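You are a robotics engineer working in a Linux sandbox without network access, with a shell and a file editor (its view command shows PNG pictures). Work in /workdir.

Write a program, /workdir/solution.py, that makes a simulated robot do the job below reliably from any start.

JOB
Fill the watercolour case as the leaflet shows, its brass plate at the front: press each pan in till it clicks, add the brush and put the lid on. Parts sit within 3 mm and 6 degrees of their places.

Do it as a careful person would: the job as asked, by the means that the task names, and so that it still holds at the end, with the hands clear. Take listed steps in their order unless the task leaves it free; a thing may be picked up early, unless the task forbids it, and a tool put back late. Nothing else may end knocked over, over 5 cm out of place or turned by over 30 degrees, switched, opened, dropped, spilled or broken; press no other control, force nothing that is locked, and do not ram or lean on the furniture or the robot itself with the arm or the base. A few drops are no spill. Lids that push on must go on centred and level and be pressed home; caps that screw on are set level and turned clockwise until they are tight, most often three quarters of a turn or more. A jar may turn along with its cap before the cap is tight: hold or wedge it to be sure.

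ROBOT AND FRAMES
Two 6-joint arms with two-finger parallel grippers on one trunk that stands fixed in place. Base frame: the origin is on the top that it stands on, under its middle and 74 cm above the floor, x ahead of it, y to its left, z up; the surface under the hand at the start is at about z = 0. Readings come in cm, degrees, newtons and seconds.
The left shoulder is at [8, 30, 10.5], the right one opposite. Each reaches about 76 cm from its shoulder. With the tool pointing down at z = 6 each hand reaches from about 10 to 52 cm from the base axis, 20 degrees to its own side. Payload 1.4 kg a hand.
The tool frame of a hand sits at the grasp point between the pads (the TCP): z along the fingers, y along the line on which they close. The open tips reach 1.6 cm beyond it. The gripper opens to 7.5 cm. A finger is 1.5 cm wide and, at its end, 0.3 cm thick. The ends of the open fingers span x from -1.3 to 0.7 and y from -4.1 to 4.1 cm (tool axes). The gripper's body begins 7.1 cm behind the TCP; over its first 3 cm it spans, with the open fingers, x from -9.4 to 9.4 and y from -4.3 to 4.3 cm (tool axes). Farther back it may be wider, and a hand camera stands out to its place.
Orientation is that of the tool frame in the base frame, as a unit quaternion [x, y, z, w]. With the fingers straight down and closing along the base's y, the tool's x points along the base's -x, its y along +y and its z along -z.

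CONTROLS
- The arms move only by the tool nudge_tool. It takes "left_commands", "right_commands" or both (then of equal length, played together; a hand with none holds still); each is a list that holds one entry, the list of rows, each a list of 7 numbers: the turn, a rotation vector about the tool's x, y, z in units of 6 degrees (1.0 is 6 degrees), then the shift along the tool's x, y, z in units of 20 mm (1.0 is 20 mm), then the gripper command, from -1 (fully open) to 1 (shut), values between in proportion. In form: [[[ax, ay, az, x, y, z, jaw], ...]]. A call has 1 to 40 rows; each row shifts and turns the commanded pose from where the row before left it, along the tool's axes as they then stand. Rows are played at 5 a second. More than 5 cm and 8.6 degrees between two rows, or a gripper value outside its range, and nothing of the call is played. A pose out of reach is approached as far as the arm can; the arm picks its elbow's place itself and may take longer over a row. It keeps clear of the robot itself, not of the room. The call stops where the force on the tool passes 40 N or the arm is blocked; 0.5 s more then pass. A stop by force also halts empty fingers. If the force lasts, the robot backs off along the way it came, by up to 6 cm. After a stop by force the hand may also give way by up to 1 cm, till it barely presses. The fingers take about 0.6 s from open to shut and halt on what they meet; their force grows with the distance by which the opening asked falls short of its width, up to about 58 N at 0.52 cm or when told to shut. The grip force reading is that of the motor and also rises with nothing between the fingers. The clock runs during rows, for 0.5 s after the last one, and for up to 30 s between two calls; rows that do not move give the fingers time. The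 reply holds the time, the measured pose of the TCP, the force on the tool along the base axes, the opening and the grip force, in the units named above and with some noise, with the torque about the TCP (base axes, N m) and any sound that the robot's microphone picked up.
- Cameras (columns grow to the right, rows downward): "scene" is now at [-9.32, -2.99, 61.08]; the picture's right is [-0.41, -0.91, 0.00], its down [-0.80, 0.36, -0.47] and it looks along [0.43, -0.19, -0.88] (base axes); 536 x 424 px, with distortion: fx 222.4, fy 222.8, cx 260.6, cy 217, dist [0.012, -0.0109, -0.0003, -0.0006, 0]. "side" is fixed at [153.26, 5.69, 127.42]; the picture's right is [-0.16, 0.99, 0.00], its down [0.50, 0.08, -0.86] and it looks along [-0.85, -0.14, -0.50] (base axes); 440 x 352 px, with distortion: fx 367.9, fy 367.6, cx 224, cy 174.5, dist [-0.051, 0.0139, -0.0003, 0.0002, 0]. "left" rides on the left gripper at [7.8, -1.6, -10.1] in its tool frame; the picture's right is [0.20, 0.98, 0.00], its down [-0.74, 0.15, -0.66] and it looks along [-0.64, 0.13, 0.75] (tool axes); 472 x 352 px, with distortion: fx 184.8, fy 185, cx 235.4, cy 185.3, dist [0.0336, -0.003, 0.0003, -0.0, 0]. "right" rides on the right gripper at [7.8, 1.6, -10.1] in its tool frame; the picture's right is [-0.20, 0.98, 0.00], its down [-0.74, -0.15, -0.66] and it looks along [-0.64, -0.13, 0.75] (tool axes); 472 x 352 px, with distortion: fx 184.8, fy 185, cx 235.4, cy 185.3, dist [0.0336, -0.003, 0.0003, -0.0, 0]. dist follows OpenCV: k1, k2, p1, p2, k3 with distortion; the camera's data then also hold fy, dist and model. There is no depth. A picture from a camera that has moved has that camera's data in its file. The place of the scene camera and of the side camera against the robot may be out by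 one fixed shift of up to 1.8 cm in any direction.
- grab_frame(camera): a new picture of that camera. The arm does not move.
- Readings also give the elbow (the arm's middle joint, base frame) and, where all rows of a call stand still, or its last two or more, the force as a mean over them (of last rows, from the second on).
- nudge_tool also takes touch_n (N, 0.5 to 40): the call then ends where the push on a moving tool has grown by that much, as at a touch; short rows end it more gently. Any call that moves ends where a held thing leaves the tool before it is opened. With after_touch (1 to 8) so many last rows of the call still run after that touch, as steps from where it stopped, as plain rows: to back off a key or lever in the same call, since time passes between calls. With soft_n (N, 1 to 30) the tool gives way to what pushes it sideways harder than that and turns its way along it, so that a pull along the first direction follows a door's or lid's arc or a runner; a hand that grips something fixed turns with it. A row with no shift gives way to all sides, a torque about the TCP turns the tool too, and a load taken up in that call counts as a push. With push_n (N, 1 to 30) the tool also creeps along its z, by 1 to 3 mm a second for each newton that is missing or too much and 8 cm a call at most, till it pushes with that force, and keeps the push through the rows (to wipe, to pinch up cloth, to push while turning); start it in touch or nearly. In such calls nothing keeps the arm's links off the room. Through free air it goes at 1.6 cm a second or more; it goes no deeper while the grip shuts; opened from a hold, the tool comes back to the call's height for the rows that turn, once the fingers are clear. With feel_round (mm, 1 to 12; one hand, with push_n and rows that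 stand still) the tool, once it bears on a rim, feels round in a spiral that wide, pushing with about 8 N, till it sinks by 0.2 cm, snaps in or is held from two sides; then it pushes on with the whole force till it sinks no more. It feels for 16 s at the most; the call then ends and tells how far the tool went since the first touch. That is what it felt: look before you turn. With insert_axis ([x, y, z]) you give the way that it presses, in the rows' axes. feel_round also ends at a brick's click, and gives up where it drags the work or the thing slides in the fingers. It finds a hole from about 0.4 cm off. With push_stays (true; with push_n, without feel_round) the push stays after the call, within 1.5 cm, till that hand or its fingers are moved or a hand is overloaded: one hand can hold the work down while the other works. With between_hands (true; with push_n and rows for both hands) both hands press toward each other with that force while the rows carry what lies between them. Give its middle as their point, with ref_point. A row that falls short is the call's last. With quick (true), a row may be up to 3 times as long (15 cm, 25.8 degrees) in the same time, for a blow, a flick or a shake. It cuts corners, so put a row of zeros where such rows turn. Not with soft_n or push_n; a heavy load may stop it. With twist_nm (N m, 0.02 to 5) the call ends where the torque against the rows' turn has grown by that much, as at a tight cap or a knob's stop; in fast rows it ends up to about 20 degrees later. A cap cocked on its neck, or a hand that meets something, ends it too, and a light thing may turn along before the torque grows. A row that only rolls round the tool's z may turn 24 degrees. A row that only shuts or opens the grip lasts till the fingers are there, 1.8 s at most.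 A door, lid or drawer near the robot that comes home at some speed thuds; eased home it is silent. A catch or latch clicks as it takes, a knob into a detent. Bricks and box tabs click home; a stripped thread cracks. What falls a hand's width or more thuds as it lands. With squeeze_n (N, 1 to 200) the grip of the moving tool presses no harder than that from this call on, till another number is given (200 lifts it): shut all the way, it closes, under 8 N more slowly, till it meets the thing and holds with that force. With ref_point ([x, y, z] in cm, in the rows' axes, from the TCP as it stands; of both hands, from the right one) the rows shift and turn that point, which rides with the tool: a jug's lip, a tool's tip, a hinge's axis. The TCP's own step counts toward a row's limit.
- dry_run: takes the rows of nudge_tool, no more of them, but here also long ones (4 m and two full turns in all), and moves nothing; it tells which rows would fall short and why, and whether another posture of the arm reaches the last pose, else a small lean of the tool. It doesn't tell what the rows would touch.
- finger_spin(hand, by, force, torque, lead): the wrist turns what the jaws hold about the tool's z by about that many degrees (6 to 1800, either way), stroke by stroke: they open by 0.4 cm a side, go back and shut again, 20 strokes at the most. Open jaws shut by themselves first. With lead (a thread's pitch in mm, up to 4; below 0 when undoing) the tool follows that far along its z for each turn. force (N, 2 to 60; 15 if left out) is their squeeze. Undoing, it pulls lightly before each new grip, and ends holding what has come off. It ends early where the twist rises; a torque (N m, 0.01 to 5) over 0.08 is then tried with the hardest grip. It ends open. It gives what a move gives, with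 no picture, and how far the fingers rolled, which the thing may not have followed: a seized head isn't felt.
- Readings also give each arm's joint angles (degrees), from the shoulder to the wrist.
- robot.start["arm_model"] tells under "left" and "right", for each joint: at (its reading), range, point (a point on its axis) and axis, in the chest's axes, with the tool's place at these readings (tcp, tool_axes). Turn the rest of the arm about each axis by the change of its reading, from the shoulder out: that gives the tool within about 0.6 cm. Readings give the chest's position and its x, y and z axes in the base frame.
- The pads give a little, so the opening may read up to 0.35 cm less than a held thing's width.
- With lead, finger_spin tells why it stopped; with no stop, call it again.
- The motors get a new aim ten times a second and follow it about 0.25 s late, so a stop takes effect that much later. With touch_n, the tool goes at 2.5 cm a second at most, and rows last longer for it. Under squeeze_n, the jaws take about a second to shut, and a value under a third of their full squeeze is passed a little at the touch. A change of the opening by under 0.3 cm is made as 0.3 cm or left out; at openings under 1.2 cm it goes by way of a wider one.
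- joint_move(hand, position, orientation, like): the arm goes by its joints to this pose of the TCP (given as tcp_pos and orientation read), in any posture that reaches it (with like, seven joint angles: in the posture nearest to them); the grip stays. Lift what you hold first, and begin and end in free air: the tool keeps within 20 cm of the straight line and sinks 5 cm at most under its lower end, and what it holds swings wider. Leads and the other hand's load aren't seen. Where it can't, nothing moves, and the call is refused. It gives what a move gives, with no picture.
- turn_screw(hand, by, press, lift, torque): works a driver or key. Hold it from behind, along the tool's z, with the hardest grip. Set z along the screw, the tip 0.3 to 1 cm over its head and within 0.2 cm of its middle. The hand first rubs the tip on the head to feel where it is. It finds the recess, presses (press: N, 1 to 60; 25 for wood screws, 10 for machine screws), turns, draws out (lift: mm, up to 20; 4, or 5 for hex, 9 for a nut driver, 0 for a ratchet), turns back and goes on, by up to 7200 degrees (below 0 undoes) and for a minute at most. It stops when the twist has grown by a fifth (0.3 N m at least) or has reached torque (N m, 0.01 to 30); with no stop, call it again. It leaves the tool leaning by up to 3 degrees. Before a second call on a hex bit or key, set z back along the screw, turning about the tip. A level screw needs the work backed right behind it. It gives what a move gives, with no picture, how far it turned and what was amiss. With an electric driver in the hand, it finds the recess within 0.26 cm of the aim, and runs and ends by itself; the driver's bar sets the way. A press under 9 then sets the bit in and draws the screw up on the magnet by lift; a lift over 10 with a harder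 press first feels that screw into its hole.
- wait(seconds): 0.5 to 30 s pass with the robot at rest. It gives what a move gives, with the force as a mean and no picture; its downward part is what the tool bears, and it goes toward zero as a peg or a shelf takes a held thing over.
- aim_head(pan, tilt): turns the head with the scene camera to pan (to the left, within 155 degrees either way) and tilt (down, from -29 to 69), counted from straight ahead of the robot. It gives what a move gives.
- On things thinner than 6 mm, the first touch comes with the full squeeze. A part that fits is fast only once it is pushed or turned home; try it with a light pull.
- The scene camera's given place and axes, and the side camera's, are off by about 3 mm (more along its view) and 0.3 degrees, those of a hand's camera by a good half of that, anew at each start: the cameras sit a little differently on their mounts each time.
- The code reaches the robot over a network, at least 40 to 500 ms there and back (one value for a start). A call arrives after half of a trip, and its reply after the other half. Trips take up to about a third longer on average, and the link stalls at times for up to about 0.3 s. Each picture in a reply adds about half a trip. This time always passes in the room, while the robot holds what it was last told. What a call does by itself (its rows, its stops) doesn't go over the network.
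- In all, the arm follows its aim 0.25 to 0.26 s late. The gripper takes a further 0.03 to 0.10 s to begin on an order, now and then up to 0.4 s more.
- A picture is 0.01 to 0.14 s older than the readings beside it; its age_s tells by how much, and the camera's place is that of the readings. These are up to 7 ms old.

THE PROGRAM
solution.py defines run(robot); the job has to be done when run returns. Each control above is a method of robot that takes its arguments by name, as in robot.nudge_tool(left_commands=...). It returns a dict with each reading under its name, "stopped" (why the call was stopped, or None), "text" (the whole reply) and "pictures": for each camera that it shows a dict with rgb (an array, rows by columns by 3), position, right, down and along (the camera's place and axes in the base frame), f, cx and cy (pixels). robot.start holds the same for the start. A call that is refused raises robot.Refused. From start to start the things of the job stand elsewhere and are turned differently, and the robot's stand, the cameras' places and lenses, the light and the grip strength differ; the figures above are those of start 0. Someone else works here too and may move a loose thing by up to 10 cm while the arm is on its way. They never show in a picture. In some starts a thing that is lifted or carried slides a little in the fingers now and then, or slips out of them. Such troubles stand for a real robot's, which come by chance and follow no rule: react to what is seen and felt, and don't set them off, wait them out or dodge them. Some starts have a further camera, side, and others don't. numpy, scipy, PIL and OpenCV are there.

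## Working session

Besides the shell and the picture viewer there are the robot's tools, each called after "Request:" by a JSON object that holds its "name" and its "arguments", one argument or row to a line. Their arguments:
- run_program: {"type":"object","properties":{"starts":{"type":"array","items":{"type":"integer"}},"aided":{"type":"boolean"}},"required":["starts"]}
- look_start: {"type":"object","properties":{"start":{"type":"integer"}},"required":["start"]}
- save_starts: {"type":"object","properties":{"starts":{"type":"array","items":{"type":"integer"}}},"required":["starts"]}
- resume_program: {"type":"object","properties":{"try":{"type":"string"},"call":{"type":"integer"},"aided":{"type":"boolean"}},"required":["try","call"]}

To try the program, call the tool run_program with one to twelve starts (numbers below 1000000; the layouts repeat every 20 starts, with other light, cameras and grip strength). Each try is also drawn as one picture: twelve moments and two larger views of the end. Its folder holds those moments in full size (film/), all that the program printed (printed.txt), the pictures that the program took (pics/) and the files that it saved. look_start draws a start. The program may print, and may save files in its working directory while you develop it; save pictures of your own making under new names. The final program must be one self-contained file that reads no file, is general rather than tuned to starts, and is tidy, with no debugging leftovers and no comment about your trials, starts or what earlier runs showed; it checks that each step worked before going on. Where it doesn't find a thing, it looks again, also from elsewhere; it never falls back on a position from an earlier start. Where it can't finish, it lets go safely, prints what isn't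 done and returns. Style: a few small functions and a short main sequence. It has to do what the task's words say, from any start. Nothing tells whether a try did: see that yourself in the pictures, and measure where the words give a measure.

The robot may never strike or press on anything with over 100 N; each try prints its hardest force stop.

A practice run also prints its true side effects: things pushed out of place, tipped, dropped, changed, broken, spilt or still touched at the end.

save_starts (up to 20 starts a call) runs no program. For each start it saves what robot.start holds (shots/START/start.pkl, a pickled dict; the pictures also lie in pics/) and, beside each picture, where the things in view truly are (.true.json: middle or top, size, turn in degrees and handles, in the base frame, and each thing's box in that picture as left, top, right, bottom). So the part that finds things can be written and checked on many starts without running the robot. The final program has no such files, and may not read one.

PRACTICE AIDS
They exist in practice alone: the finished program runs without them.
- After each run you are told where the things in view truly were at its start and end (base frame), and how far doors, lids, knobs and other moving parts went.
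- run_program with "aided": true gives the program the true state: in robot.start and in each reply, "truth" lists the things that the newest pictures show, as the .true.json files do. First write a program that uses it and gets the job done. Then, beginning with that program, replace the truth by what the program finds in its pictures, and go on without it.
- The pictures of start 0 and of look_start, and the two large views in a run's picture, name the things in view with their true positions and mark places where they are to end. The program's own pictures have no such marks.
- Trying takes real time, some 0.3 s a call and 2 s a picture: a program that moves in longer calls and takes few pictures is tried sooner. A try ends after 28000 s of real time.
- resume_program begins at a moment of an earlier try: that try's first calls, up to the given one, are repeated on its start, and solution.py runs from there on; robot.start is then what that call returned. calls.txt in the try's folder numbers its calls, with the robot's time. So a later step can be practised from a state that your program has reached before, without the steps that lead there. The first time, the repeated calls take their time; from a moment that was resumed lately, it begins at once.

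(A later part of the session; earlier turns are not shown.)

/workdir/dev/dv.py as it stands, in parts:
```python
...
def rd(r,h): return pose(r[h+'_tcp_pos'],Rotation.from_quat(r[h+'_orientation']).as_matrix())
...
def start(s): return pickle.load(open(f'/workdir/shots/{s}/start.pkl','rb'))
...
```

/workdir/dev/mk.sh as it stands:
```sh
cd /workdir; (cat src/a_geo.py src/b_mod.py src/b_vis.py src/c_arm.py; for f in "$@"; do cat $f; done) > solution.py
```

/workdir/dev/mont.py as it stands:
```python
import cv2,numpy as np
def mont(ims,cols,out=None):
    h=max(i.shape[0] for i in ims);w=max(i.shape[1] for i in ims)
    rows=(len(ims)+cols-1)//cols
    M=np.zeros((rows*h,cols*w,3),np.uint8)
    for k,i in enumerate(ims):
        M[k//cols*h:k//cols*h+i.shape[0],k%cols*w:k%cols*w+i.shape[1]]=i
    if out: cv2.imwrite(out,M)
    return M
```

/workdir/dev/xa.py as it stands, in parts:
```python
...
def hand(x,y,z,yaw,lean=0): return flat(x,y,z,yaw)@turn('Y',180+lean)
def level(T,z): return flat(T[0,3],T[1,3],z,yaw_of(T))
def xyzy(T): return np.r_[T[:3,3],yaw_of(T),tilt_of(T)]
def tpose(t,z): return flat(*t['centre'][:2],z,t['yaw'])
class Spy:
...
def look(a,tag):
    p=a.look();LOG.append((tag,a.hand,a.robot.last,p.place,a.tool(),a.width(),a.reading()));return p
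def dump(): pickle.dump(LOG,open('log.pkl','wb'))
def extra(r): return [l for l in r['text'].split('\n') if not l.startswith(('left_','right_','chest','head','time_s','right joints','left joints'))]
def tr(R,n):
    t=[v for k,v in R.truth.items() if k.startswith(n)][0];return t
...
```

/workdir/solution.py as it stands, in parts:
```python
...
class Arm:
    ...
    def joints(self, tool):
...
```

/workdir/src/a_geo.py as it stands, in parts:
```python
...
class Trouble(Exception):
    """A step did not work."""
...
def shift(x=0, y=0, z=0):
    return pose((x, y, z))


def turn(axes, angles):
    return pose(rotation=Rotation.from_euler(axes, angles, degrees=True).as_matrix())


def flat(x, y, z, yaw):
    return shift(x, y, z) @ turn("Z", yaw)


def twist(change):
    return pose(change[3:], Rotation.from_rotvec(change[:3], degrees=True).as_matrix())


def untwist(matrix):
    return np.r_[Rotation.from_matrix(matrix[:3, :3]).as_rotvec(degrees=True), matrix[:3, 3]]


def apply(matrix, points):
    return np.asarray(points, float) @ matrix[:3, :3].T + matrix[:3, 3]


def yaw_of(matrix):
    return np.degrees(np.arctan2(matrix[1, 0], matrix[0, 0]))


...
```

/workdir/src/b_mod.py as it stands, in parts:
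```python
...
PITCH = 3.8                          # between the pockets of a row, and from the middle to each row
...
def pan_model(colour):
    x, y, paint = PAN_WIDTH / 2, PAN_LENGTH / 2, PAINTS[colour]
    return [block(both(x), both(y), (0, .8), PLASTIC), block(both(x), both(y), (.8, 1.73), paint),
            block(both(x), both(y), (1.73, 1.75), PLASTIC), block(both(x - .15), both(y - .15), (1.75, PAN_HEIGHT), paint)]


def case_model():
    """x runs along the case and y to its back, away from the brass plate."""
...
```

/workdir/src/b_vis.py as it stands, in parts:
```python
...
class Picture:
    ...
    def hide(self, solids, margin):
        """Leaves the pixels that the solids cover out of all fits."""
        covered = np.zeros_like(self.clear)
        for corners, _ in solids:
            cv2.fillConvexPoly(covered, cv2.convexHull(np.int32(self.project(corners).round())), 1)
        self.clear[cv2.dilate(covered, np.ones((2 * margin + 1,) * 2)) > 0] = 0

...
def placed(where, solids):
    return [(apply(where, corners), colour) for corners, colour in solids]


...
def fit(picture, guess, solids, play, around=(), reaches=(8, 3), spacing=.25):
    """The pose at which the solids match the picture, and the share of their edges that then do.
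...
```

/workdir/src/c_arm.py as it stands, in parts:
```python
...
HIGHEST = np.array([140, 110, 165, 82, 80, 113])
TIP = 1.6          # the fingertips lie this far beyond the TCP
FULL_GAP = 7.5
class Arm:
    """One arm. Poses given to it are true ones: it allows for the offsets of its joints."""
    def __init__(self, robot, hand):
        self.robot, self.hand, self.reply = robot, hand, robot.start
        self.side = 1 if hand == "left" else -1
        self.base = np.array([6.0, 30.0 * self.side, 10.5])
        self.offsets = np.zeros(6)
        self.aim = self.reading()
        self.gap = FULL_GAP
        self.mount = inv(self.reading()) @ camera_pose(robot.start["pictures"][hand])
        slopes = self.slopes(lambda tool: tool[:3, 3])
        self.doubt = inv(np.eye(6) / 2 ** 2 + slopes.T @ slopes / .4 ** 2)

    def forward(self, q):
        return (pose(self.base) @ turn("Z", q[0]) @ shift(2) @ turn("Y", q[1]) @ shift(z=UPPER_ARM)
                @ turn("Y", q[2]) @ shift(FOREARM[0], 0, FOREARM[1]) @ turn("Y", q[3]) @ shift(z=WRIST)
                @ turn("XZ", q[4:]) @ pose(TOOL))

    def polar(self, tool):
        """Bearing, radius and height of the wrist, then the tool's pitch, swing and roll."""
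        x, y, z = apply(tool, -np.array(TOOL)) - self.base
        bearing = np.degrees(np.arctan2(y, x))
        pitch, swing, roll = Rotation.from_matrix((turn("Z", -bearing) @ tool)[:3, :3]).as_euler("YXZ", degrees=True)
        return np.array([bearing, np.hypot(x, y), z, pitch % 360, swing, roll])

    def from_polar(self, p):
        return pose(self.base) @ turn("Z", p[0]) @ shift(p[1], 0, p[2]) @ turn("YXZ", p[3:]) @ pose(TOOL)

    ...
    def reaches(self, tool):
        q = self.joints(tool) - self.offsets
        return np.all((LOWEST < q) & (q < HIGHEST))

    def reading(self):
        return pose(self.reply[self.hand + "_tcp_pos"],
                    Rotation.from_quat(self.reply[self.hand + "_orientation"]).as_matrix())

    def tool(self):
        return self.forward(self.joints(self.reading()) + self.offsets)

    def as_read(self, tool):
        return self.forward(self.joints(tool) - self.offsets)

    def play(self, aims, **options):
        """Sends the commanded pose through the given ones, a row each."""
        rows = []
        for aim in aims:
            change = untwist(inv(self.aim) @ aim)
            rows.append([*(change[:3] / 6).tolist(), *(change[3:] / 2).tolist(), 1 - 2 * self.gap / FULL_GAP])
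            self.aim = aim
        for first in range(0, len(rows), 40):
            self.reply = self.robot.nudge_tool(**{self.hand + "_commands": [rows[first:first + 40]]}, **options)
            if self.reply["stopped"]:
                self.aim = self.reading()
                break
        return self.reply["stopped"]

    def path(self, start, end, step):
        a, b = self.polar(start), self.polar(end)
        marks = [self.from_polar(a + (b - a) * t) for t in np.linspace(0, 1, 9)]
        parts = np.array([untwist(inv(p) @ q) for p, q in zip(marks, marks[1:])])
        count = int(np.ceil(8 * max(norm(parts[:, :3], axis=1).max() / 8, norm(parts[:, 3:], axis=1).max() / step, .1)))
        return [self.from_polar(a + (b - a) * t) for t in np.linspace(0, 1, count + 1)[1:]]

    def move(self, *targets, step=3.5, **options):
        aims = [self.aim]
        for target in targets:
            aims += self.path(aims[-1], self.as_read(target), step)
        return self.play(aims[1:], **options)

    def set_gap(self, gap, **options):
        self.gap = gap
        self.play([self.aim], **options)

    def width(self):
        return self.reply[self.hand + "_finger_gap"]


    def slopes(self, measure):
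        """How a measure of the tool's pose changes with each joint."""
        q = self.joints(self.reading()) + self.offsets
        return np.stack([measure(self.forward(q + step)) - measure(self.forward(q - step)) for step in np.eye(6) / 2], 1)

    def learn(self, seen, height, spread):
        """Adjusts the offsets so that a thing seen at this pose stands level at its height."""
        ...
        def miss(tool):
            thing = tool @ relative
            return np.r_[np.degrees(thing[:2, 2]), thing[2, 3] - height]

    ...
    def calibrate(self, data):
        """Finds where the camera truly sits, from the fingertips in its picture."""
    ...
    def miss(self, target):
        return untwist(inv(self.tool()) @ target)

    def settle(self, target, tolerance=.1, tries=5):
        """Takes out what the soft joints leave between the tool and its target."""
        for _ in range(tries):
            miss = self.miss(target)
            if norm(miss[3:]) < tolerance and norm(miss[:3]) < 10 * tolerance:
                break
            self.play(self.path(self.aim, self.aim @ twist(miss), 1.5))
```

```bash
cd /workdir; cat runs/009*/out.txt | cut -c1-330; grep -v "None \[\]" runs/009*/trace.txt
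```

```text
True
black 0.6184107002360346 ([35.8, -15.0, 2.2], -94.0, 0, [1.2, 3.1])
  push [ 0.03  0.04 -0.15  0.1   0.03  0.28] [1.8, 0.3, 0.6] [] None
  push [-0.21  0.13 -0.15  0.08  0.1   0.1 ] [2.8, 2.1, 3.9] [] None
  push [-0.38  0.13 -0.15  0.09  0.09  0.07] [3.0, 3.4, 7.5] [] None
  push [-0.94  0.38 -0.23  0.03  0.08  0.06] [2.8, 1.8, 10.1] [] None
  push [-1.02  0.47 -0.23  0.01  0.09  0.02] [2.3, 2.1, 13.6] [] None
  push [-1.35  0.48 -0.32 -0.01  0.09 -0.  ] [1.8, 2.8, 15.7] [] None
  push [-1.67  0.64 -0.32 -0.01  0.08 -0.05] [0.0, 2.2, 19.2] [] None
  push [-2.15  0.82 -0.32  0.01  0.07 -0.09] [-1.6, 2.3, 22.5] [] None
  push [-2.23  0.9  -0.16 -0.    0.05 -0.14] [-0.7, 1.8, 24.6] [] None
  push [-2.24  0.58 -0.16 -0.08 -0.08 -0.28] [-2.9, 2.6, 28.1] [] None
  push [-2.24  0.58 -0.16 -0.1  -0.11 -0.44] [-2.6, 1.8, 29.3] [] None
  push [-2.24  0.58 -0.16 -0.13 -0.15 -0.67] [-3.4, 2.6, 32.9] [] None
  push [-2.49  0.5  -0.16 -0.13 -0.15 -0.7 ] [-3.5, 2.8, 37.4] [] None
  push [-2.74  0.26 -0.15 -0.1  -0.16 -0.73] [-3.2, 2.7, 40.0] [] None
([35.9, -15.0, 2.1], -94.0, 0, [1.2, 3.1]) ([31.8, -16.6, 1.9], -94.0, 0, [0.0, 3.8])
([35.8, -15.0, 2.2], -94.0, 0, [1.2, 3.1]) [ 35.62 -14.66   4.8 ] [ 35.56 -14.45   3.98]
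yellow 0.5691881918819188 ([36.1, -11.2, 2.3], -94.0, 0, [1.3, 3.2])
  pushn [-1.24  0.35 -0.05  0.04 -0.04 -0.01] [0.8, 2.7, 16.9] ['heard: snap']
([36.1, -11.2, 2.2], -94.0, 0, [1.2, 3.1]) ([31.8, -16.6, 1.9], -94.0, 0, [0.0, 3.8])
([36.1, -11.2, 2.2], -94.0, 0, [1.2, 3.1]) [ 35.62 -10.77   8.42] [ 35.93 -10.7   12.11]
white 0.6515264333581534 ([27.9, -18.3, 2.2], -94.0, 0, [1.2, 3.1])
  pushn [-1.2  -0.07 -0.04  0.08 -0.01 -0.41] [-2.4, 3.3, 31.1] []
([27.9, -18.3, 2.2], -94.0, 0, [1.2, 3.1]) ([31.8, -16.6, 1.9], -94.0, 0, [0.0, 3.8])
([27.9, -18.3, 2.2], -94.0, 0, [1.2, 3.1]) [ 27.61 -17.82   7.13] [ 27.94 -17.51  12.05]
pink 0.6852986217457887 ([35.5, -18.8, 2.2], -94.0, 0, [1.2, 3.1])
  pushn [-1.43  0.72 -0.    0.26  0.34 -0.01] [1.2, 2.0, 13.5] []
([35.5, -18.8, 2.2], -94.0, 0, [1.2, 3.1]) ([31.8, -16.6, 1.9], -94.0, 0, [0.0, 3.8])
([35.5, -18.8, 2.2], -94.0, 0, [1.2, 3.1]) [ 35.32 -18.46   8.87] [ 35.71 -18.28  12.64]
purple 0.5133967156439067 ([28.5, -10.8, 2.4], -94.0, 11, [1.2, 3.6])
  pushn [-1.09  0.75  0.19 -0.03 -0.02  0.34] [0.8, 2.0, 19.0] []
([28.5, -10.9, 2.4], -94.0, 11, [1.2, 3.6]) ([31.8, -16.6, 1.9], -94.0, 0, [0.0, 3.8])
([28.5, -10.9, 2.4], -94.0, 12, [1.2, 3.6]) [ 27.92 -10.56   8.73] [ 28.08 -10.18  12.11]
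37 t285.4 right n10 {'push_n': 20} p[35.93, -10.46, 4.53] F[0.8, 2.7, 16.9] g1.56 None ['heard: snap']
```

```bash
cd /workdir && cat > dev/e7.py <<'E'
def up(a,T):
    for lean in range(0,-45,-3):
        if a.reaches(T@turn('Y',lean)): return T@turn('Y',lean)
    raise Trouble('reach')
def run(robot):
    sys.stdout=open('out.txt','w',buffering=1);rng=np.random.default_rng(1)
    R=Spy(robot);a=Arm(R,'right');print(a.calibrate(robot.start['pictures']['right']))
    case=tpose(tr(R,'watercolour case'),0);CM=case_model();yaw=(yaw_of(case)+45)%180-45
    for dy in(-50,0):
        a.move(up(a,hand(*case[:2,3],9,yaw+dy)));p=look(a,'cal');T,q=fit(p,case,CM,(4,4,4,1.5,1.5,1.5),reaches=(20,8,3));T2=a.learn(T,0,(.3,.3,.1));print('cal',q,xyzy(T),xyzy(T2),a.offsets);case=level(T2,0)
    col='yellow';P=tpose(tr(R,col),.9);PM=pan_model(col);gy=yaw_of(P)%180;lean=0
    def grip(T): return flat(*T[:2,3],T[2,3]+1.0,yaw_of(T)%180)@turn('Y',180+lean)@shift(z=-TIP)
    G=grip(P);a.gap=6.2
    a.move(up(a,shift(z=4.5)@G),shift(z=2)@G)
    for h in (1.2,0):
        p=look(a,'hover');T,q=fit(p,P,PM,(3,3,6,1,1,.6),reaches=(12,4,3),spacing=.15);T2=a.learn(T,.9,(2,2,.15))
        P=T2;G=grip(T2);a.settle(shift(z=h)@G,.15)
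    a.set_gap(0,squeeze_n=50);print(a.width());held=inv(a.tool())@T2;print(untwist(held))
    a.move(shift(z=2)@G,up(a,shift(z=5)@G))
    slots=[(x,y) for x in(-1.5,-.5,.5,1.5,2.5) for y in(1,-1) if (x,y)!=(-1.5,1)]
    for n,slot in enumerate(slots*2+[(-1.5,1)]):
        S=shift(slot[0]*PITCH,slot[1]*PITCH,1.2)
        if (inv(case@S)@hand(0,0,0,yaw)@held)[0,0]<0: S=S@turn('Z',180)
        if not a.reaches(case@S@shift(z=3)@inv(held)) or norm(case[:2]@S[:,3]-a.base[:2])<21: continue
        if n==0: a.move(up(a,shift(z=4.5)@case@S@inv(held)))
        else: a.move(shift(z=3)@case@S@inv(held))
        a.move(shift(z=2)@case@S@inv(held),step=1)
        if a.width()<3: print('lost');break
        p=look(a,'over');T,q=fit(p,a.tool()@held,PM,(1,3,1,.3,.1,.3),placed(case,CM),reaches=(8,3),spacing=.12);held=inv(a.tool())@T
        p.hide(placed(T,PM),2);C,qc=fit(p,case,CM,(2,2,2,1,1,1),reaches=(12,3,3));case=a.learn(C,0,(.3,.3,.1))
        sx,sy=rng.choice([-1,1],2);err=rng.choice([-.2,0,.2],2)
        corner=shift(sx*1.5,sy*2.2);tilt=turn('XY',(-4*sy,6*sx))
        def at(d,z,t=True): return case@S@shift(err[0]+sx*d,err[1]+sy*d,z)@corner@(tilt if t else np.eye(4))@inv(corner)@inv(held)
        a.move(at(-.35,1.2));a.settle(at(-.35,.8),.12,3)
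        print(n,slot,sx,sy,err,'held',round(q,2),untwist(held)[2:],round(qc,2),'miss',a.miss(at(-.35,.8)))
        lag=a.aim@inv(a.as_read(a.tool()))
        def state(tag):
            c=tpose(tr(R,'watercolour case'),0);t=tr(R,col)
            print('    ',tag,apply(inv(c@S),t['centre'])-[0,0,.95],t['tilt'],'est',(inv(case@S)@a.tool()@held)[:3,3],a.reply['right_contact_force'],tr(R,'watercolour case')['centre'][:2],extra(a.reply))
        def go(T,step=.5): a.play(a.path(a.aim,lag@a.as_read(T),step))
        state('pre');go(at(-.35,-.8));state('down');go(at(.9,-.8));state('side');go(at(.6,-1.6,False));state('level');go(at(0,-3.5,False),1);state('press')
        go(at(0,-.5,False),1);go(at(0,3.5,False),1)
    dump()
E
sh dev/mk.sh dev/xa.py dev/e7.py; python3 -c "import solution"
```

```text
(no output)
```

Request:
{"name": "run_program", "arguments": {
  "starts": [10,0],
  "aided": true
}}

```text
start 10: the program ran to its end; ended at 293 s after 241 calls; force stops 0; side effects: pb yellow is still touched; picture: runs/010_start10/film.png
truly, at the start (base frame, cm): watercolour case middle [31.8, -16.6, 1.9], turned -94.0 degrees; round watercolour brush middle [30.8, -55.2, 2.2], turned -91.0 degrees; clear case lid middle [30.9, -42.5, 2.7], turned -1.0 degrees; teal watercolour pan middle [25.9, 23.9, 1.9], turned -89.0 degrees; red watercolour pan middle [26.0, 17.9, 1.9], turned -89.0 degrees; black watercolour pan middle [26.1, 11.9, 1.9], turned -89.0 degrees; yellow watercolour pan middle [26.3, 5.9, 1.9], turned -89.0 degrees; brown watercolour pan middle [34.3, 24.1, 1.9], turned -89.0 degrees; blue watercolour pan middle [34.5, 18.1, 1.9], turned -89.0 degrees; white watercolour pan middle [34.6, 12.1, 1.9], turned -89.0 degrees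; purple watercolour pan middle [34.8, 6.1, 1.9], turned -89.0 degrees; orange watercolour pan middle [42.8, 24.3, 1.9], turned -89.0 degrees; grey watercolour pan middle [43.0, 18.3, 1.9], turned -89.0 degrees; green watercolour pan middle [43.1, 12.3, 1.9], turned -89.0 degrees; pink watercolour pan middle [43.3, 6.3, 1.9], turned -89.0 degrees; paint pan board middle [34.6, 15.1, 0.5], turned -89.0 degrees
truly, at the end (base frame, cm): watercolour case middle [31.8, -16.6, 1.9], turned -94.0 degrees; round watercolour brush middle [30.8, -55.2, 2.2], turned -91.0 degrees; clear case lid middle [30.9, -42.5, 2.7], turned -1.0 degrees; teal watercolour pan middle [25.9, 23.9, 1.9], turned -89.0 degrees; red watercolour pan middle [26.0, 17.9, 1.9], turned -89.0 degrees; black watercolour pan middle [26.1, 11.9, 1.9], turned -89.0 degrees; yellow watercolour pan middle [35.6, -11.7, 5.2], turned -94.0 degrees; brown watercolour pan middle [34.3, 24.1, 1.9], turned -89.0 degrees; blue watercolour pan middle [34.5, 18.1, 1.9], turned -89.0 degrees; white watercolour pan middle [34.6, 12.1, 1.9], turned -89.0 degrees; purple watercolour pan middle [34.8, 6.1, 1.9], turned -89.0 degrees; orange watercolour pan middle [42.8, 24.3, 1.9], turned -89.0 degrees; grey watercolour pan middle [43.0, 18.3, 1.9], turned -89.0 degrees; green watercolour pan middle [43.1, 12.3, 1.9], turned -89.0 degrees; pink watercolour pan middle [43.3, 6.3, 1.9], turned -89.0 degrees; paint pan board middle [34.6, 15.1, 0.5], turned -89.0 degrees

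start 0: the program ran to its end; ended at 275 s after 210 calls; force stops 0; side effects: pb yellow is still touched; picture: runs/010_start0/film.png
truly, at the start (base frame, cm): watercolour case middle [27.8, -17.2, 1.9], turned -4.0 degrees; round watercolour brush middle [34.2, -57.7, 2.2], turned -75.0 degrees; clear case lid middle [30.9, -45.4, 2.7], turned 15.0 degrees; teal watercolour pan middle [25.8, 21.2, 1.9], turned -89.0 degrees; red watercolour pan middle [25.8, 15.2, 1.9], turned -89.0 degrees; black watercolour pan middle [25.9, 9.2, 1.9], turned -89.0 degrees; yellow watercolour pan middle [26.0, 3.2, 1.9], turned -89.0 degrees; brown watercolour pan middle [34.3, 21.3, 1.9], turned -89.0 degrees; blue watercolour pan middle [35.8, 15.6, 1.9], turned -112.0 degrees; white watercolour pan middle [34.4, 9.3, 1.9], turned -89.0 degrees; purple watercolour pan middle [34.5, 3.3, 1.9], turned -89.0 degrees; orange watercolour pan middle [42.8, 21.4, 1.9], turned -89.0 degrees; grey watercolour pan middle [42.8, 15.4, 1.9], turned -89.0 degrees; green watercolour pan middle [42.9, 9.4, 1.9], turned -89.0 degrees; pink watercolour pan middle [43.0, 3.4, 1.9], turned -89.0 degrees; paint pan board middle [34.4, 12.3, 0.5], turned -89.0 degrees
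truly, at the end (base frame, cm): watercolour case middle [27.9, -17.2, 1.9], turned -4.0 degrees; round watercolour brush middle [34.2, -57.7, 2.2], turned -75.0 degrees; clear case lid middle [30.9, -45.4, 2.7], turned 15.0 degrees; teal watercolour pan middle [25.8, 21.2, 1.9], turned -89.0 degrees; red watercolour pan middle [25.8, 15.2, 1.9], turned -89.0 degrees; black watercolour pan middle [25.9, 9.2, 1.9], turned -89.0 degrees; yellow watercolour pan middle [22.3, -12.9, 5.3], turned 176.0 degrees; brown watercolour pan middle [34.3, 21.3, 1.9], turned -89.0 degrees; blue watercolour pan middle [35.8, 15.6, 1.9], turned -112.0 degrees; white watercolour pan middle [34.4, 9.3, 1.9], turned -89.0 degrees; purple watercolour pan middle [34.5, 3.3, 1.9], turned -89.0 degrees; orange watercolour pan middle [42.8, 21.4, 1.9], turned -89.0 degrees; grey watercolour pan middle [42.8, 15.4, 1.9], turned -89.0 degrees; green watercolour pan middle [42.9, 9.4, 1.9], turned -89.0 degrees; pink watercolour pan middle [43.0, 3.4, 1.9], turned -89.0 degrees; paint pan board middle [34.4, 12.3, 0.5], turned -89.0 degrees
```

```bash
cd /workdir; head -62 runs/010_start10/out.txt | cut -c1-200; grep -v "None \[\]" runs/010*/trace.txt
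```

```text
True
cal 0.8870588235294118 [ 31.92 -16.01  -0.1  -92.5    1.74] [ 31.76 -16.42  -0.01 -92.01   0.08] [ 0.55  0.66 -0.85  1.31  1.25  0.07]
cal 0.9153400868306801 [ 31.77 -16.08   0.   -91.89   0.37] [ 31.76 -16.14  -0.   -91.77   0.17] [ 0.61  0.73 -0.9   1.42  1.4   0.02]
4.29
[179.5   -0.53   2.45   0.02   0.     2.59]
0 (-1.5, -1) -1 1 [0.2 0.2] held 0.92 [ 3.85 -0.05 -0.03  2.52] 0.88 miss [ 0.29 -0.01  0.11  0.01 -0.1   0.06]
     pre [0.35 0.02 1.35] 8 est [ 0.52 -0.24  1.17] [-2.1, -1.6, -0.3] [31.8, -16.6] []
     down [-0.08  0.49  0.75] 7 est [0.01 0.34 0.51] [1.1, 3.1, 8.1] [31.8, -16.6] []
     side [-0.09  0.59  0.85] 10 est [-0.01  0.4   0.61] [-5.3, -3.0, 3.8] [31.8, -16.6] []
     level [0.02 0.5  0.55] 3 est [-0.07  0.43  0.29] [-2.0, 3.0, 12.2] [31.8, -16.6] []
     press [0.02 0.5  0.45] 3 est [-0.09  0.39  0.11] [-3.2, 3.0, 22.5] [31.8, -16.6] []
1 (-0.5, 1) -1 -1 [0.2 0.2] held 0.81 [ 2.86 -0.12  0.05  2.68] 0.93 miss [-0.03 -0.09 -0.25 -0.02 -0.04  0.09]
     pre [0.69 0.63 1.45] 8 est [0.56 0.49 1.2 ] [1.0, -1.0, 1.5] [31.8, -16.6] []
     down [0.59 0.62 0.55] 9 est [0.48 0.53 0.22] [0.9, 1.4, 6.5] [31.8, -16.6] []
     side [-0.07 -0.03  0.45] 11 est [-0.31 -0.19  0.07] [0.5, -1.3, 3.6] [31.8, -16.6] []
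     level [0.02 0.08 0.15] 4 est [-0.21 -0.07 -0.28] [2.7, 1.3, 11.5] [31.8, -16.6] []
     press [0.02 0.08 0.15] 2 est [-0.12 -0.01 -0.42] [0.6, 2.6, 19.9] [31.8, -16.6] []
2 (-0.5, -1) -1 -1 [0.2 0. ] held 0.76 [ 2.75 -0.04  0.03  2.55] 0.89 miss [ 0.1   0.12  0.05  0.04 -0.09 -0.04]
     pre [0.43 0.39 1.25] 8 est [0.5  0.24 1.05] [-0.2, -0.6, 0.3] [31.8, -16.6] []
     down [0.53 0.4  0.55] 8 est [0.55 0.26 0.31] [-1.8, -1.1, 7.2] [31.8, -16.6] []
     side [ 0.16 -0.03  0.55] 11 est [ 0.01 -0.21  0.28] [3.0, -0.7, 5.0] [31.8, -16.6] []
     level [ 0.16 -0.03  0.55] 4 est [ 0.15 -0.1   0.23] [1.2, 3.9, 14.9] [31.8, -16.6] []
     press [0.16 0.07 0.25] 11 est [ 0.06 -0.03 -0.26] [-2.3, 4.1, 24.0] [31.8, -16.6] []
3 (0.5, 1) -1 1 [-0.2  0. ] held 0.75 [-8.96  0.07  0.08  2.44] 0.93 miss [ 0.09  0.07  0.11 -0.    0.02 -0.05]
     pre [ 0.24 -0.04  1.25] 10 est [ 0.14 -0.32  1.06] [-0.1, -0.2, 0.5] [31.8, -16.6] []
     down [ 0.25 -0.14  0.55] 10 est [ 0.17 -0.34  0.29] [3.8, 2.4, 7.9] [31.8, -16.6] []
     side [0.14 0.05 0.45] 12 est [-0.08 -0.32  0.18] [-5.9, -2.5, 4.8] [31.8, -16.6] []
     level [0.14 0.05 0.45] 6 est [-0.04 -0.15  0.12] [0.1, 3.0, 12.9] [31.8, -16.6] []
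     press [ 0.14 -0.05  0.45] 4 est [-0.06 -0.11  0.04] [-2.3, 3.3, 24.3] [31.8, -16.6] []
4 (0.5, -1) 1 1 [-0.2 -0.2] held 0.83 [-10.62   0.21   0.02   2.24] 0.85 miss [-0.07  0.16  0.2   0.08  0.01  0.01]
     pre [-0.5  -0.41  1.15] 6 est [-0.63 -0.52  1.14] [1.2, 0.4, 0.4] [31.8, -16.6] []
     down [-0.5  -0.41  0.55] 6 est [-0.64 -0.57  0.53] [0.2, -0.7, 10.6] [31.8, -16.6] []
     side [-0.14  0.11  0.55] 8 est [-0.13  0.1   0.46] [-5.7, 0.5, 8.6] [31.8, -16.6] []
     level [-0.24  0.11  0.55] 0 est [-0.21  0.1   0.38] [-2.9, 0.2, 19.0] [31.8, -16.6] []
     press [-0.23  0.01  0.55] 1 est [-0.23 -0.28 -0.02] [-1.2, -2.8, 31.1] [31.8, -16.6] []
5 (1.5, 1) 1 1 [0.2 0. ] held 0.83 [-10.87   0.16   0.03   2.35] 0.86 miss [ 0.44  0.    0.09 -0.01  0.02  0.05]
     pre [ 0.15 -0.08  1.25] 7 est [-0.12 -0.33  1.16] [0.1, -1.0, 0.6] [31.8, -16.6] []
     down [0.05 0.01 0.25] 6 est [-0.17 -0.11  0.11] [2.3, 1.1, 7.6] [31.8, -16.6] []
     side [0.14 0.12 0.35] 9 est [0.08 0.01 0.16] [-4.0, 3.7, 5.5] [31.8, -16.6] []
     level [0.04 0.11 0.05] 2 est [ 0.04  0.06 -0.11] [0.1, 2.2, 11.9] [31.8, -16.6] []
     press [0.04 0.11 0.15] 1 est [-0.05 -0.   -0.19] [-2.4, 0.3, 26.8] [31.8, -16.6] []
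6 (1.5, -1) 1 -1 [0.  0.2] held 0.8 [-9.5   0.21  0.01  2.21] 0.85 miss [-0.44  0.    0.09  0.06  0.05  0.08]
     pre [-0.36  0.56  1.15] 6 est [-0.39  0.6   1.21] [0.4, 0.7, 0.9] [31.8, -16.6] []
     down [-0.35  0.46  0.55] 6 est [-0.42  0.52  0.56] [-1.5, -0.9, 11.5] [31.8, -16.6] []
     side [-0.25  0.47  0.55] 9 est [-0.31  0.54  0.58] [1.7, 1.9, 9.1] [31.8, -16.6] []
     level [-0.35  0.46  0.55] 2 est [-0.37  0.44  0.43] [-2.9, -1.6, 19.8] [31.8, -16.6] []
     press [-0.35  0.46  0.55] 2 est [-0.28  0.25 -0.03] [-5.6, -4.0, 34.0] [31.8, -16.6] []
7 (2.5, 1) -1 -1 [-0.2  0. ] held 0.84 [-10.2    0.16   0.02   2.34] 0.84 miss [-0.02 -0.25  0.3   0.08 -0.06  0.03]
     pre [0.05 0.18 1.25] 7 est [0.07 0.28 1.14] [0.0, 0.2, 0.2] [31.8, -16.6] []
     down [0.03 0.38 0.45] 7 est [0.05 0.44 0.34] [-0.6, 0.4, 5.0] [31.8, -16.6] []
     side [-0.05  0.17  0.45] 11 est [-0.25  0.14  0.35] [5.7, -2.1, 3.1] [31.8, -16.6] []
     level [0.05 0.18 0.45] 5 est [-0.05  0.19  0.18] [-4.0, 0.3, 10.9] [31.8, -16.6] []
     press [0.05 0.18 0.35] 4 est [ 0.    0.15 -0.21] [-9.8, 0.3, 22.7] [31.8, -16.6] []
8 (2.5, -1) 1 -1 [0. 0.] held 0.85 [-8.34  0.15  0.    2.26] 0.81 miss [-0.07  0.11 -0.05 -0.08 -0.05 -0.  ]
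     pre [-0.33  0.23  1.05] 7 est [-0.27  0.28  1.09] [1.2, 1.7, 0.9] [31.8, -16.6] []
     down [-0.34  0.33  0.55] 7 est [-0.36  0.44  0.59] [-0.5, -0.8, 13.6] [31.8, -16.6] []
     side [-0.34  0.33  0.55] 11 est [-0.22  0.43  0.63] [0.9, 2.9, 11.8] [31.8, -16.6] []
     level [-0.34  0.33  0.55] 4 est [-0.3   0.33  0.34] [-4.1, -1.2, 19.3] [31.8, -16.6] []
     press [-0.34  0.43  0.55] 3 est [-0.24  0.15 -0.06] [-7.9, -2.5, 35.9] [31.8, -16.6] []
9 (-1.5, -1) 1 -1 [ 0.  -0.2] held 0.86 [-5.31  0.11  0.    2.2 ] 0.89 miss [ 0.   -0.   -0.11  0.04  0.04 -0.03]
     pre [-0.26  0.18  1.05] 6 est [-0.38  0.18  1.1 ] [3.3, 3.4, 0.0] [31.8, -16.6] []
     down [-0.36  0.17  0.55] 6 est [-0.52  0.16  0.51] [2.5, 1.6, 6.9] [31.8, -16.6] []
```

```bash
cd /workdir && ls -l --time-style=full-iso runs/010_start{10,0}/{trace.txt,solution.py,film.png} runs/010_start{10,0}/pics/00{0,2}_right.png runs/008_start10/{solution.py,film.png} 2>&1 | cut -c30-; cat > dev/t9.py <<'E'
from dv import *
for run in('004_start0','004_start4'):
    L=pickle.load(open(f'runs/{run}/log.pkl','rb'))
    class R: start=start(0)
    a=Arm(R,'right');Q=[];C=[]
    for r,c,g,cmd in L:
        if c!='right': continue
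        cmd=cmd['right'] if isinstance(cmd,dict) else cmd
        Q.append(a.joints(rd(r,c)));C.append(a.joints(cmd))
    Q=np.array(Q);C=np.array(C);D=np.diff(Q,axis=0);lag=(C-Q)[1:]
    print(run)
    for j in range(6):
        for s in(1,-1):
            m=(D[:,j]*s>1)&(np.abs(lag).max(1)<3);print(j,s,m.sum(),'%.2f %.2f'%(np.median(lag[m,j]),lag[m,j].std()),np.sort(lag[m,j])[::max(1,m.sum()//9)])
E
python3 dev/t9.py
```

```text
754 1970-01-01 00:00:00.000000000 +0000 runs/008_start10/film.png
671 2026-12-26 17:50:07.735051023 +0000 runs/008_start10/solution.py
406 1970-01-01 00:00:00.000000000 +0000 runs/010_start0/film.png
668 1970-01-01 00:00:00.000000000 +0000 runs/010_start0/pics/000_right.png
047 1970-01-01 00:00:00.000000000 +0000 runs/010_start0/pics/002_right.png
269 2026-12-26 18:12:38.035075612 +0000 runs/010_start0/solution.py
619 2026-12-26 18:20:41.756185016 +0000 runs/010_start0/trace.txt
402 1970-01-01 00:00:00.000000000 +0000 runs/010_start10/film.png
033 1970-01-01 00:00:00.000000000 +0000 runs/010_start10/pics/000_right.png
812 1970-01-01 00:00:00.000000000 +0000 runs/010_start10/pics/002_right.png
269 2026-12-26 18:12:38.101821830 +0000 runs/010_start10/solution.py
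865 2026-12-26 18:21:09.591260265 +0000 runs/010_start10/trace.txt
004_start0
0 1 13 0.35 0.10 [0.14 0.19 0.23 0.24 0.24 0.33 0.35 0.37 0.4  0.4  0.43 0.46 0.47]
0 -1 14 -0.14 0.10 [-0.34 -0.32 -0.32 -0.28 -0.18 -0.15 -0.15 -0.14 -0.13 -0.12 -0.1  -0.09 -0.07  0.01]
1 1 12 0.61 0.14 [0.32 0.54 0.54 0.55 0.57 0.58 0.64 0.68 0.71 0.75 0.83 0.84]
1 -1 14 -0.45 0.30 [-0.79 -0.75 -0.68 -0.67 -0.61 -0.52 -0.49 -0.42 -0.31 -0.22 -0.15 -0.1   0.05  0.21]
2 1 23 0.22 0.21 [-0.05  0.05  0.1   0.13  0.17  0.2   0.28  0.33  0.38  0.43  0.53  0.84]
2 -1 12 -0.83 0.22 [-1.21 -1.   -0.97 -0.93 -0.88 -0.84 -0.82 -0.8  -0.69 -0.61 -0.48 -0.4 ]
3 1 14 0.58 0.20 [0.14 0.33 0.33 0.33 0.5  0.52 0.54 0.62 0.66 0.67 0.73 0.74 0.75 0.85]
3 -1 22 -0.30 0.16 [-0.66 -0.52 -0.47 -0.38 -0.32 -0.3  -0.3  -0.25 -0.21 -0.15 -0.11]
4 1 10 0.33 0.14 [0.13 0.16 0.2  0.23 0.29 0.38 0.38 0.45 0.52 0.52]
4 -1 14 -0.36 0.13 [-0.71 -0.57 -0.55 -0.54 -0.45 -0.37 -0.37 -0.35 -0.34 -0.33 -0.31 -0.28 -0.26 -0.25]
5 1 13 0.41 0.13 [0.23 0.28 0.3  0.35 0.36 0.38 0.41 0.42 0.42 0.5  0.57 0.6  0.67]
5 -1 14 -0.25 0.19 [-0.74 -0.56 -0.53 -0.43 -0.32 -0.27 -0.26 -0.24 -0.22 -0.21 -0.12 -0.12 -0.11 -0.02]
004_start4
0 1 16 0.05 0.14 [-0.09 -0.08 -0.08 -0.03 -0.02 -0.01  0.    0.05  0.05  0.14  0.14  0.17  0.21  0.22  0.25  0.39]
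0 -1 11 -0.31 0.19 [-0.73 -0.51 -0.46 -0.37 -0.33 -0.31 -0.29 -0.22 -0.18 -0.06 -0.03]
1 1 12 0.55 0.22 [0.11 0.19 0.33 0.37 0.51 0.53 0.57 0.57 0.58 0.59 0.68 0.97]
1 -1 13 -0.68 0.23 [-0.99 -0.81 -0.8  -0.77 -0.77 -0.74 -0.68 -0.55 -0.49 -0.46 -0.34 -0.32 -0.18]
2 1 24 0.29 0.32 [-0.34 -0.13  0.03  0.1   0.12  0.2   0.32  0.38  0.39  0.47  0.52  0.71]
2 -1 14 -0.92 0.30 [-1.7  -1.14 -1.13 -1.05 -1.03 -1.   -0.93 -0.91 -0.78 -0.67 -0.65 -0.6  -0.56 -0.53]
3 1 11 0.50 0.32 [-0.17  0.41  0.41  0.47  0.48  0.5   0.53  0.64  0.71  0.72  1.27]
3 -1 22 -0.34 0.22 [-0.75 -0.54 -0.5  -0.47 -0.41 -0.35 -0.29 -0.18 -0.15  0.01  0.03]
4 1 13 0.21 0.15 [-0.11  0.03  0.06  0.07  0.1   0.12  0.21  0.24  0.25  0.27  0.33  0.35  0.47]
4 -1 12 -0.37 0.11 [-0.53 -0.47 -0.44 -0.43 -0.37 -0.37 -0.37 -0.36 -0.36 -0.33 -0.25 -0.08]
5 1 17 0.30 0.21 [-0.13 -0.13  0.01  0.03  0.14  0.23  0.26  0.27  0.3   0.31  0.36  0.42  0.43  0.45  0.5   0.52  0.52]
5 -1 11 -0.69 0.14 [-0.98 -0.92 -0.85 -0.83 -0.8  -0.69 -0.67 -0.66 -0.64 -0.56 -0.51]
```

```bash
cd /workdir && python3 - <<'E'
s=open('src/c_arm.py').read()
a=s.index('    def path(self');b=s.index('    def set_gap')
s=s[:a]+'''    def path(self, start, end, step):
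        """Poses from start to end that swing round the arm's base."""
        a, b = self.polar(start), self.polar(end)
        marks = [self.from_polar(a + (b - a) * t) for t in np.linspace(0, 1, 9)]
        parts = np.array([untwist(inv(p) @ q) for p, q in zip(marks, marks[1:])])
        count = int(np.ceil(8 * max(norm(parts[:, :3], axis=1).max() / 7, norm(parts[:, 3:], axis=1).max() / step, .1)))
        return [self.from_polar(a + (b - a) * t) for t in np.linspace(0, 1, count + 1)[1:]]

    def move(self, *targets, step=3.5, free=True, **options):
        """Goes through the targets, leading each joint by what its friction holds it back."""
        poses = [self.reading()]
        for target in targets:
            poses += self.path(poses[-1], self.as_read(target), step)
        start = q = self.joints(poses[0])
        lead, aims = np.clip(self.joints(self.aim) - q - self.sag, -FRICTION, FRICTION), []
        for goal in map(self.joints, poses[1:]):
            moving = abs(goal - q) > .05
            lead, q = np.where(moving, np.sign(goal - q) * FRICTION, lead), np.where(moving, goal, q)
            aims.append(self.forward(q + lead + self.sag))
        stopped = self.play(aims, **options)
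        if free and not stopped:
            q = self.joints(self.reading())
            lag = self.joints(self.aim) - q
            self.sag = np.where(abs(q - start) > .12, lag - lead, np.clip(self.sag, lag - FRICTION, lag + FRICTION))
        return stopped

'''+s[b:]
s=s.replace('''            self.play(self.path(self.aim, self.aim @ twist(miss), 1.5))
''','''            self.move(target, step=1)
''')
s=s.replace('''        for aim in aims:
            change = untwist(inv(self.aim) @ aim)
            rows.append([*(change[:3] / 6).tolist(), *(change[3:] / 2).tolist(), 1 - 2 * self.gap / FULL_GAP])
            self.aim = aim
''','''        for aim in aims:
            change = untwist(inv(self.aim) @ aim)
            parts = 1 + int(max(norm(change[:3]) / 8.5, norm(change[3:]) / 4.9))
            rows += [[*(change / parts / [6, 6, 6, 2, 2, 2]).tolist(), 1 - 2 * self.gap / FULL_GAP]] * parts
            self.aim = self.aim @ np.linalg.matrix_power(twist(change / parts), parts)
''')
s=s.replace("self.offsets = np.zeros(6)\n","self.offsets, self.sag = np.zeros(6), np.zeros(6)\n")
s=s.replace("TIP = 1.6 ","FRICTION = np.array([.2, .52, .52, .4, .3, .36])   # by how much each joint trails its command\nTIP = 1.6 ")
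open('src/c_arm.py','w').write(s)
s=open('dev/e7.py').read()
a=s.index("    slots=")
s=s[:a]+'''    slots=[(x,y) for x in(-1.5,-.5,.5,1.5,2.5) for y in(1,-1) if (x,y)!=(-1.5,1)];first=True
    for n,slot in enumerate(slots+[(-1.5,1)]):
        S=shift(slot[0]*PITCH,slot[1]*PITCH,1.2)
        if (inv(case@S)@hand(0,0,0,yaw)@held)[0,0]<0: S=S@turn('Z',180)
        if not a.reaches(case@S@shift(z=3)@inv(held)) or norm(case[:2]@S[:,3]-a.base[:2])<21: continue
        sx,sy=rng.choice([-1,1],2);err=rng.choice([-.15,0,.15],2)
        corner=shift(sx*1.5,sy*2.2)
        def at(dx,dy,z,al=8,be=5): return case@S@shift(err[0]+sx*dx,err[1]+sy*dy,z)@corner@turn('XY',(-be*sy,al*sx))@inv(corner)@inv(held)
        if first: a.move(up(a,shift(z=4.5)@case@S@inv(held)))
        else: a.move(shift(z=3)@case@S@inv(held))
        first=False
        a.move(at(-.3,-.3,1.4),step=1);m1=a.miss(at(-.3,-.3,1.4))
        if a.width()<3: print('lost');break
        p=look(a,'over');T,q=fit(p,a.tool()@held,PM,(1,3,1,.3,.1,.3),placed(case,CM),reaches=(8,3),spacing=.12);held=inv(a.tool())@T
        p.hide(placed(T,PM),2);C,qc=fit(p,case,CM,(2,2,2,1,1,1),reaches=(12,3,3));case=a.learn(C,0,(.3,.3,.1))
        ms=[m1[3:]]
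        for z in(1.1,.8): a.move(at(-.3,-.3,z));ms.append(a.miss(at(-.3,-.3,z))[3:])
        print(n,slot,sx,sy,err,'held',round(q,2),untwist(held)[2:],round(qc,2),'miss',*ms)
        def state(tag):
            c=tpose(tr(R,'watercolour case'),0);t=tr(R,col);E=inv(case@S)@a.tool()@held
            print('    ',tag,apply(inv(c@S),t['centre'])-[0,0,.95],t['tilt'],'est',apply(E,[0,0,.95])-[0,0,.95],a.reply['right_contact_force'],tr(R,'watercolour case')['centre'][:2],extra(a.reply))
        def go(T,step=.5): a.move(T,step=step,free=False)
        state('pre');go(at(-.3,-.3,-.05));state('down');go(at(.6,.6,-.2));state('side');go(at(.6,.5,-.3,8,0));state('edge');go(at(.5,.1,-.5,0,0));state('level');go(at(0,0,-2,0,0),1);state('press')
        go(at(0,0,2.5,0,0),1)
    dump()
'''
open('dev/e7.py','w').write(s)
E
sh dev/mk.sh dev/xa.py dev/e7.py; python3 -c "import solution"
```

```text
(no output)
```

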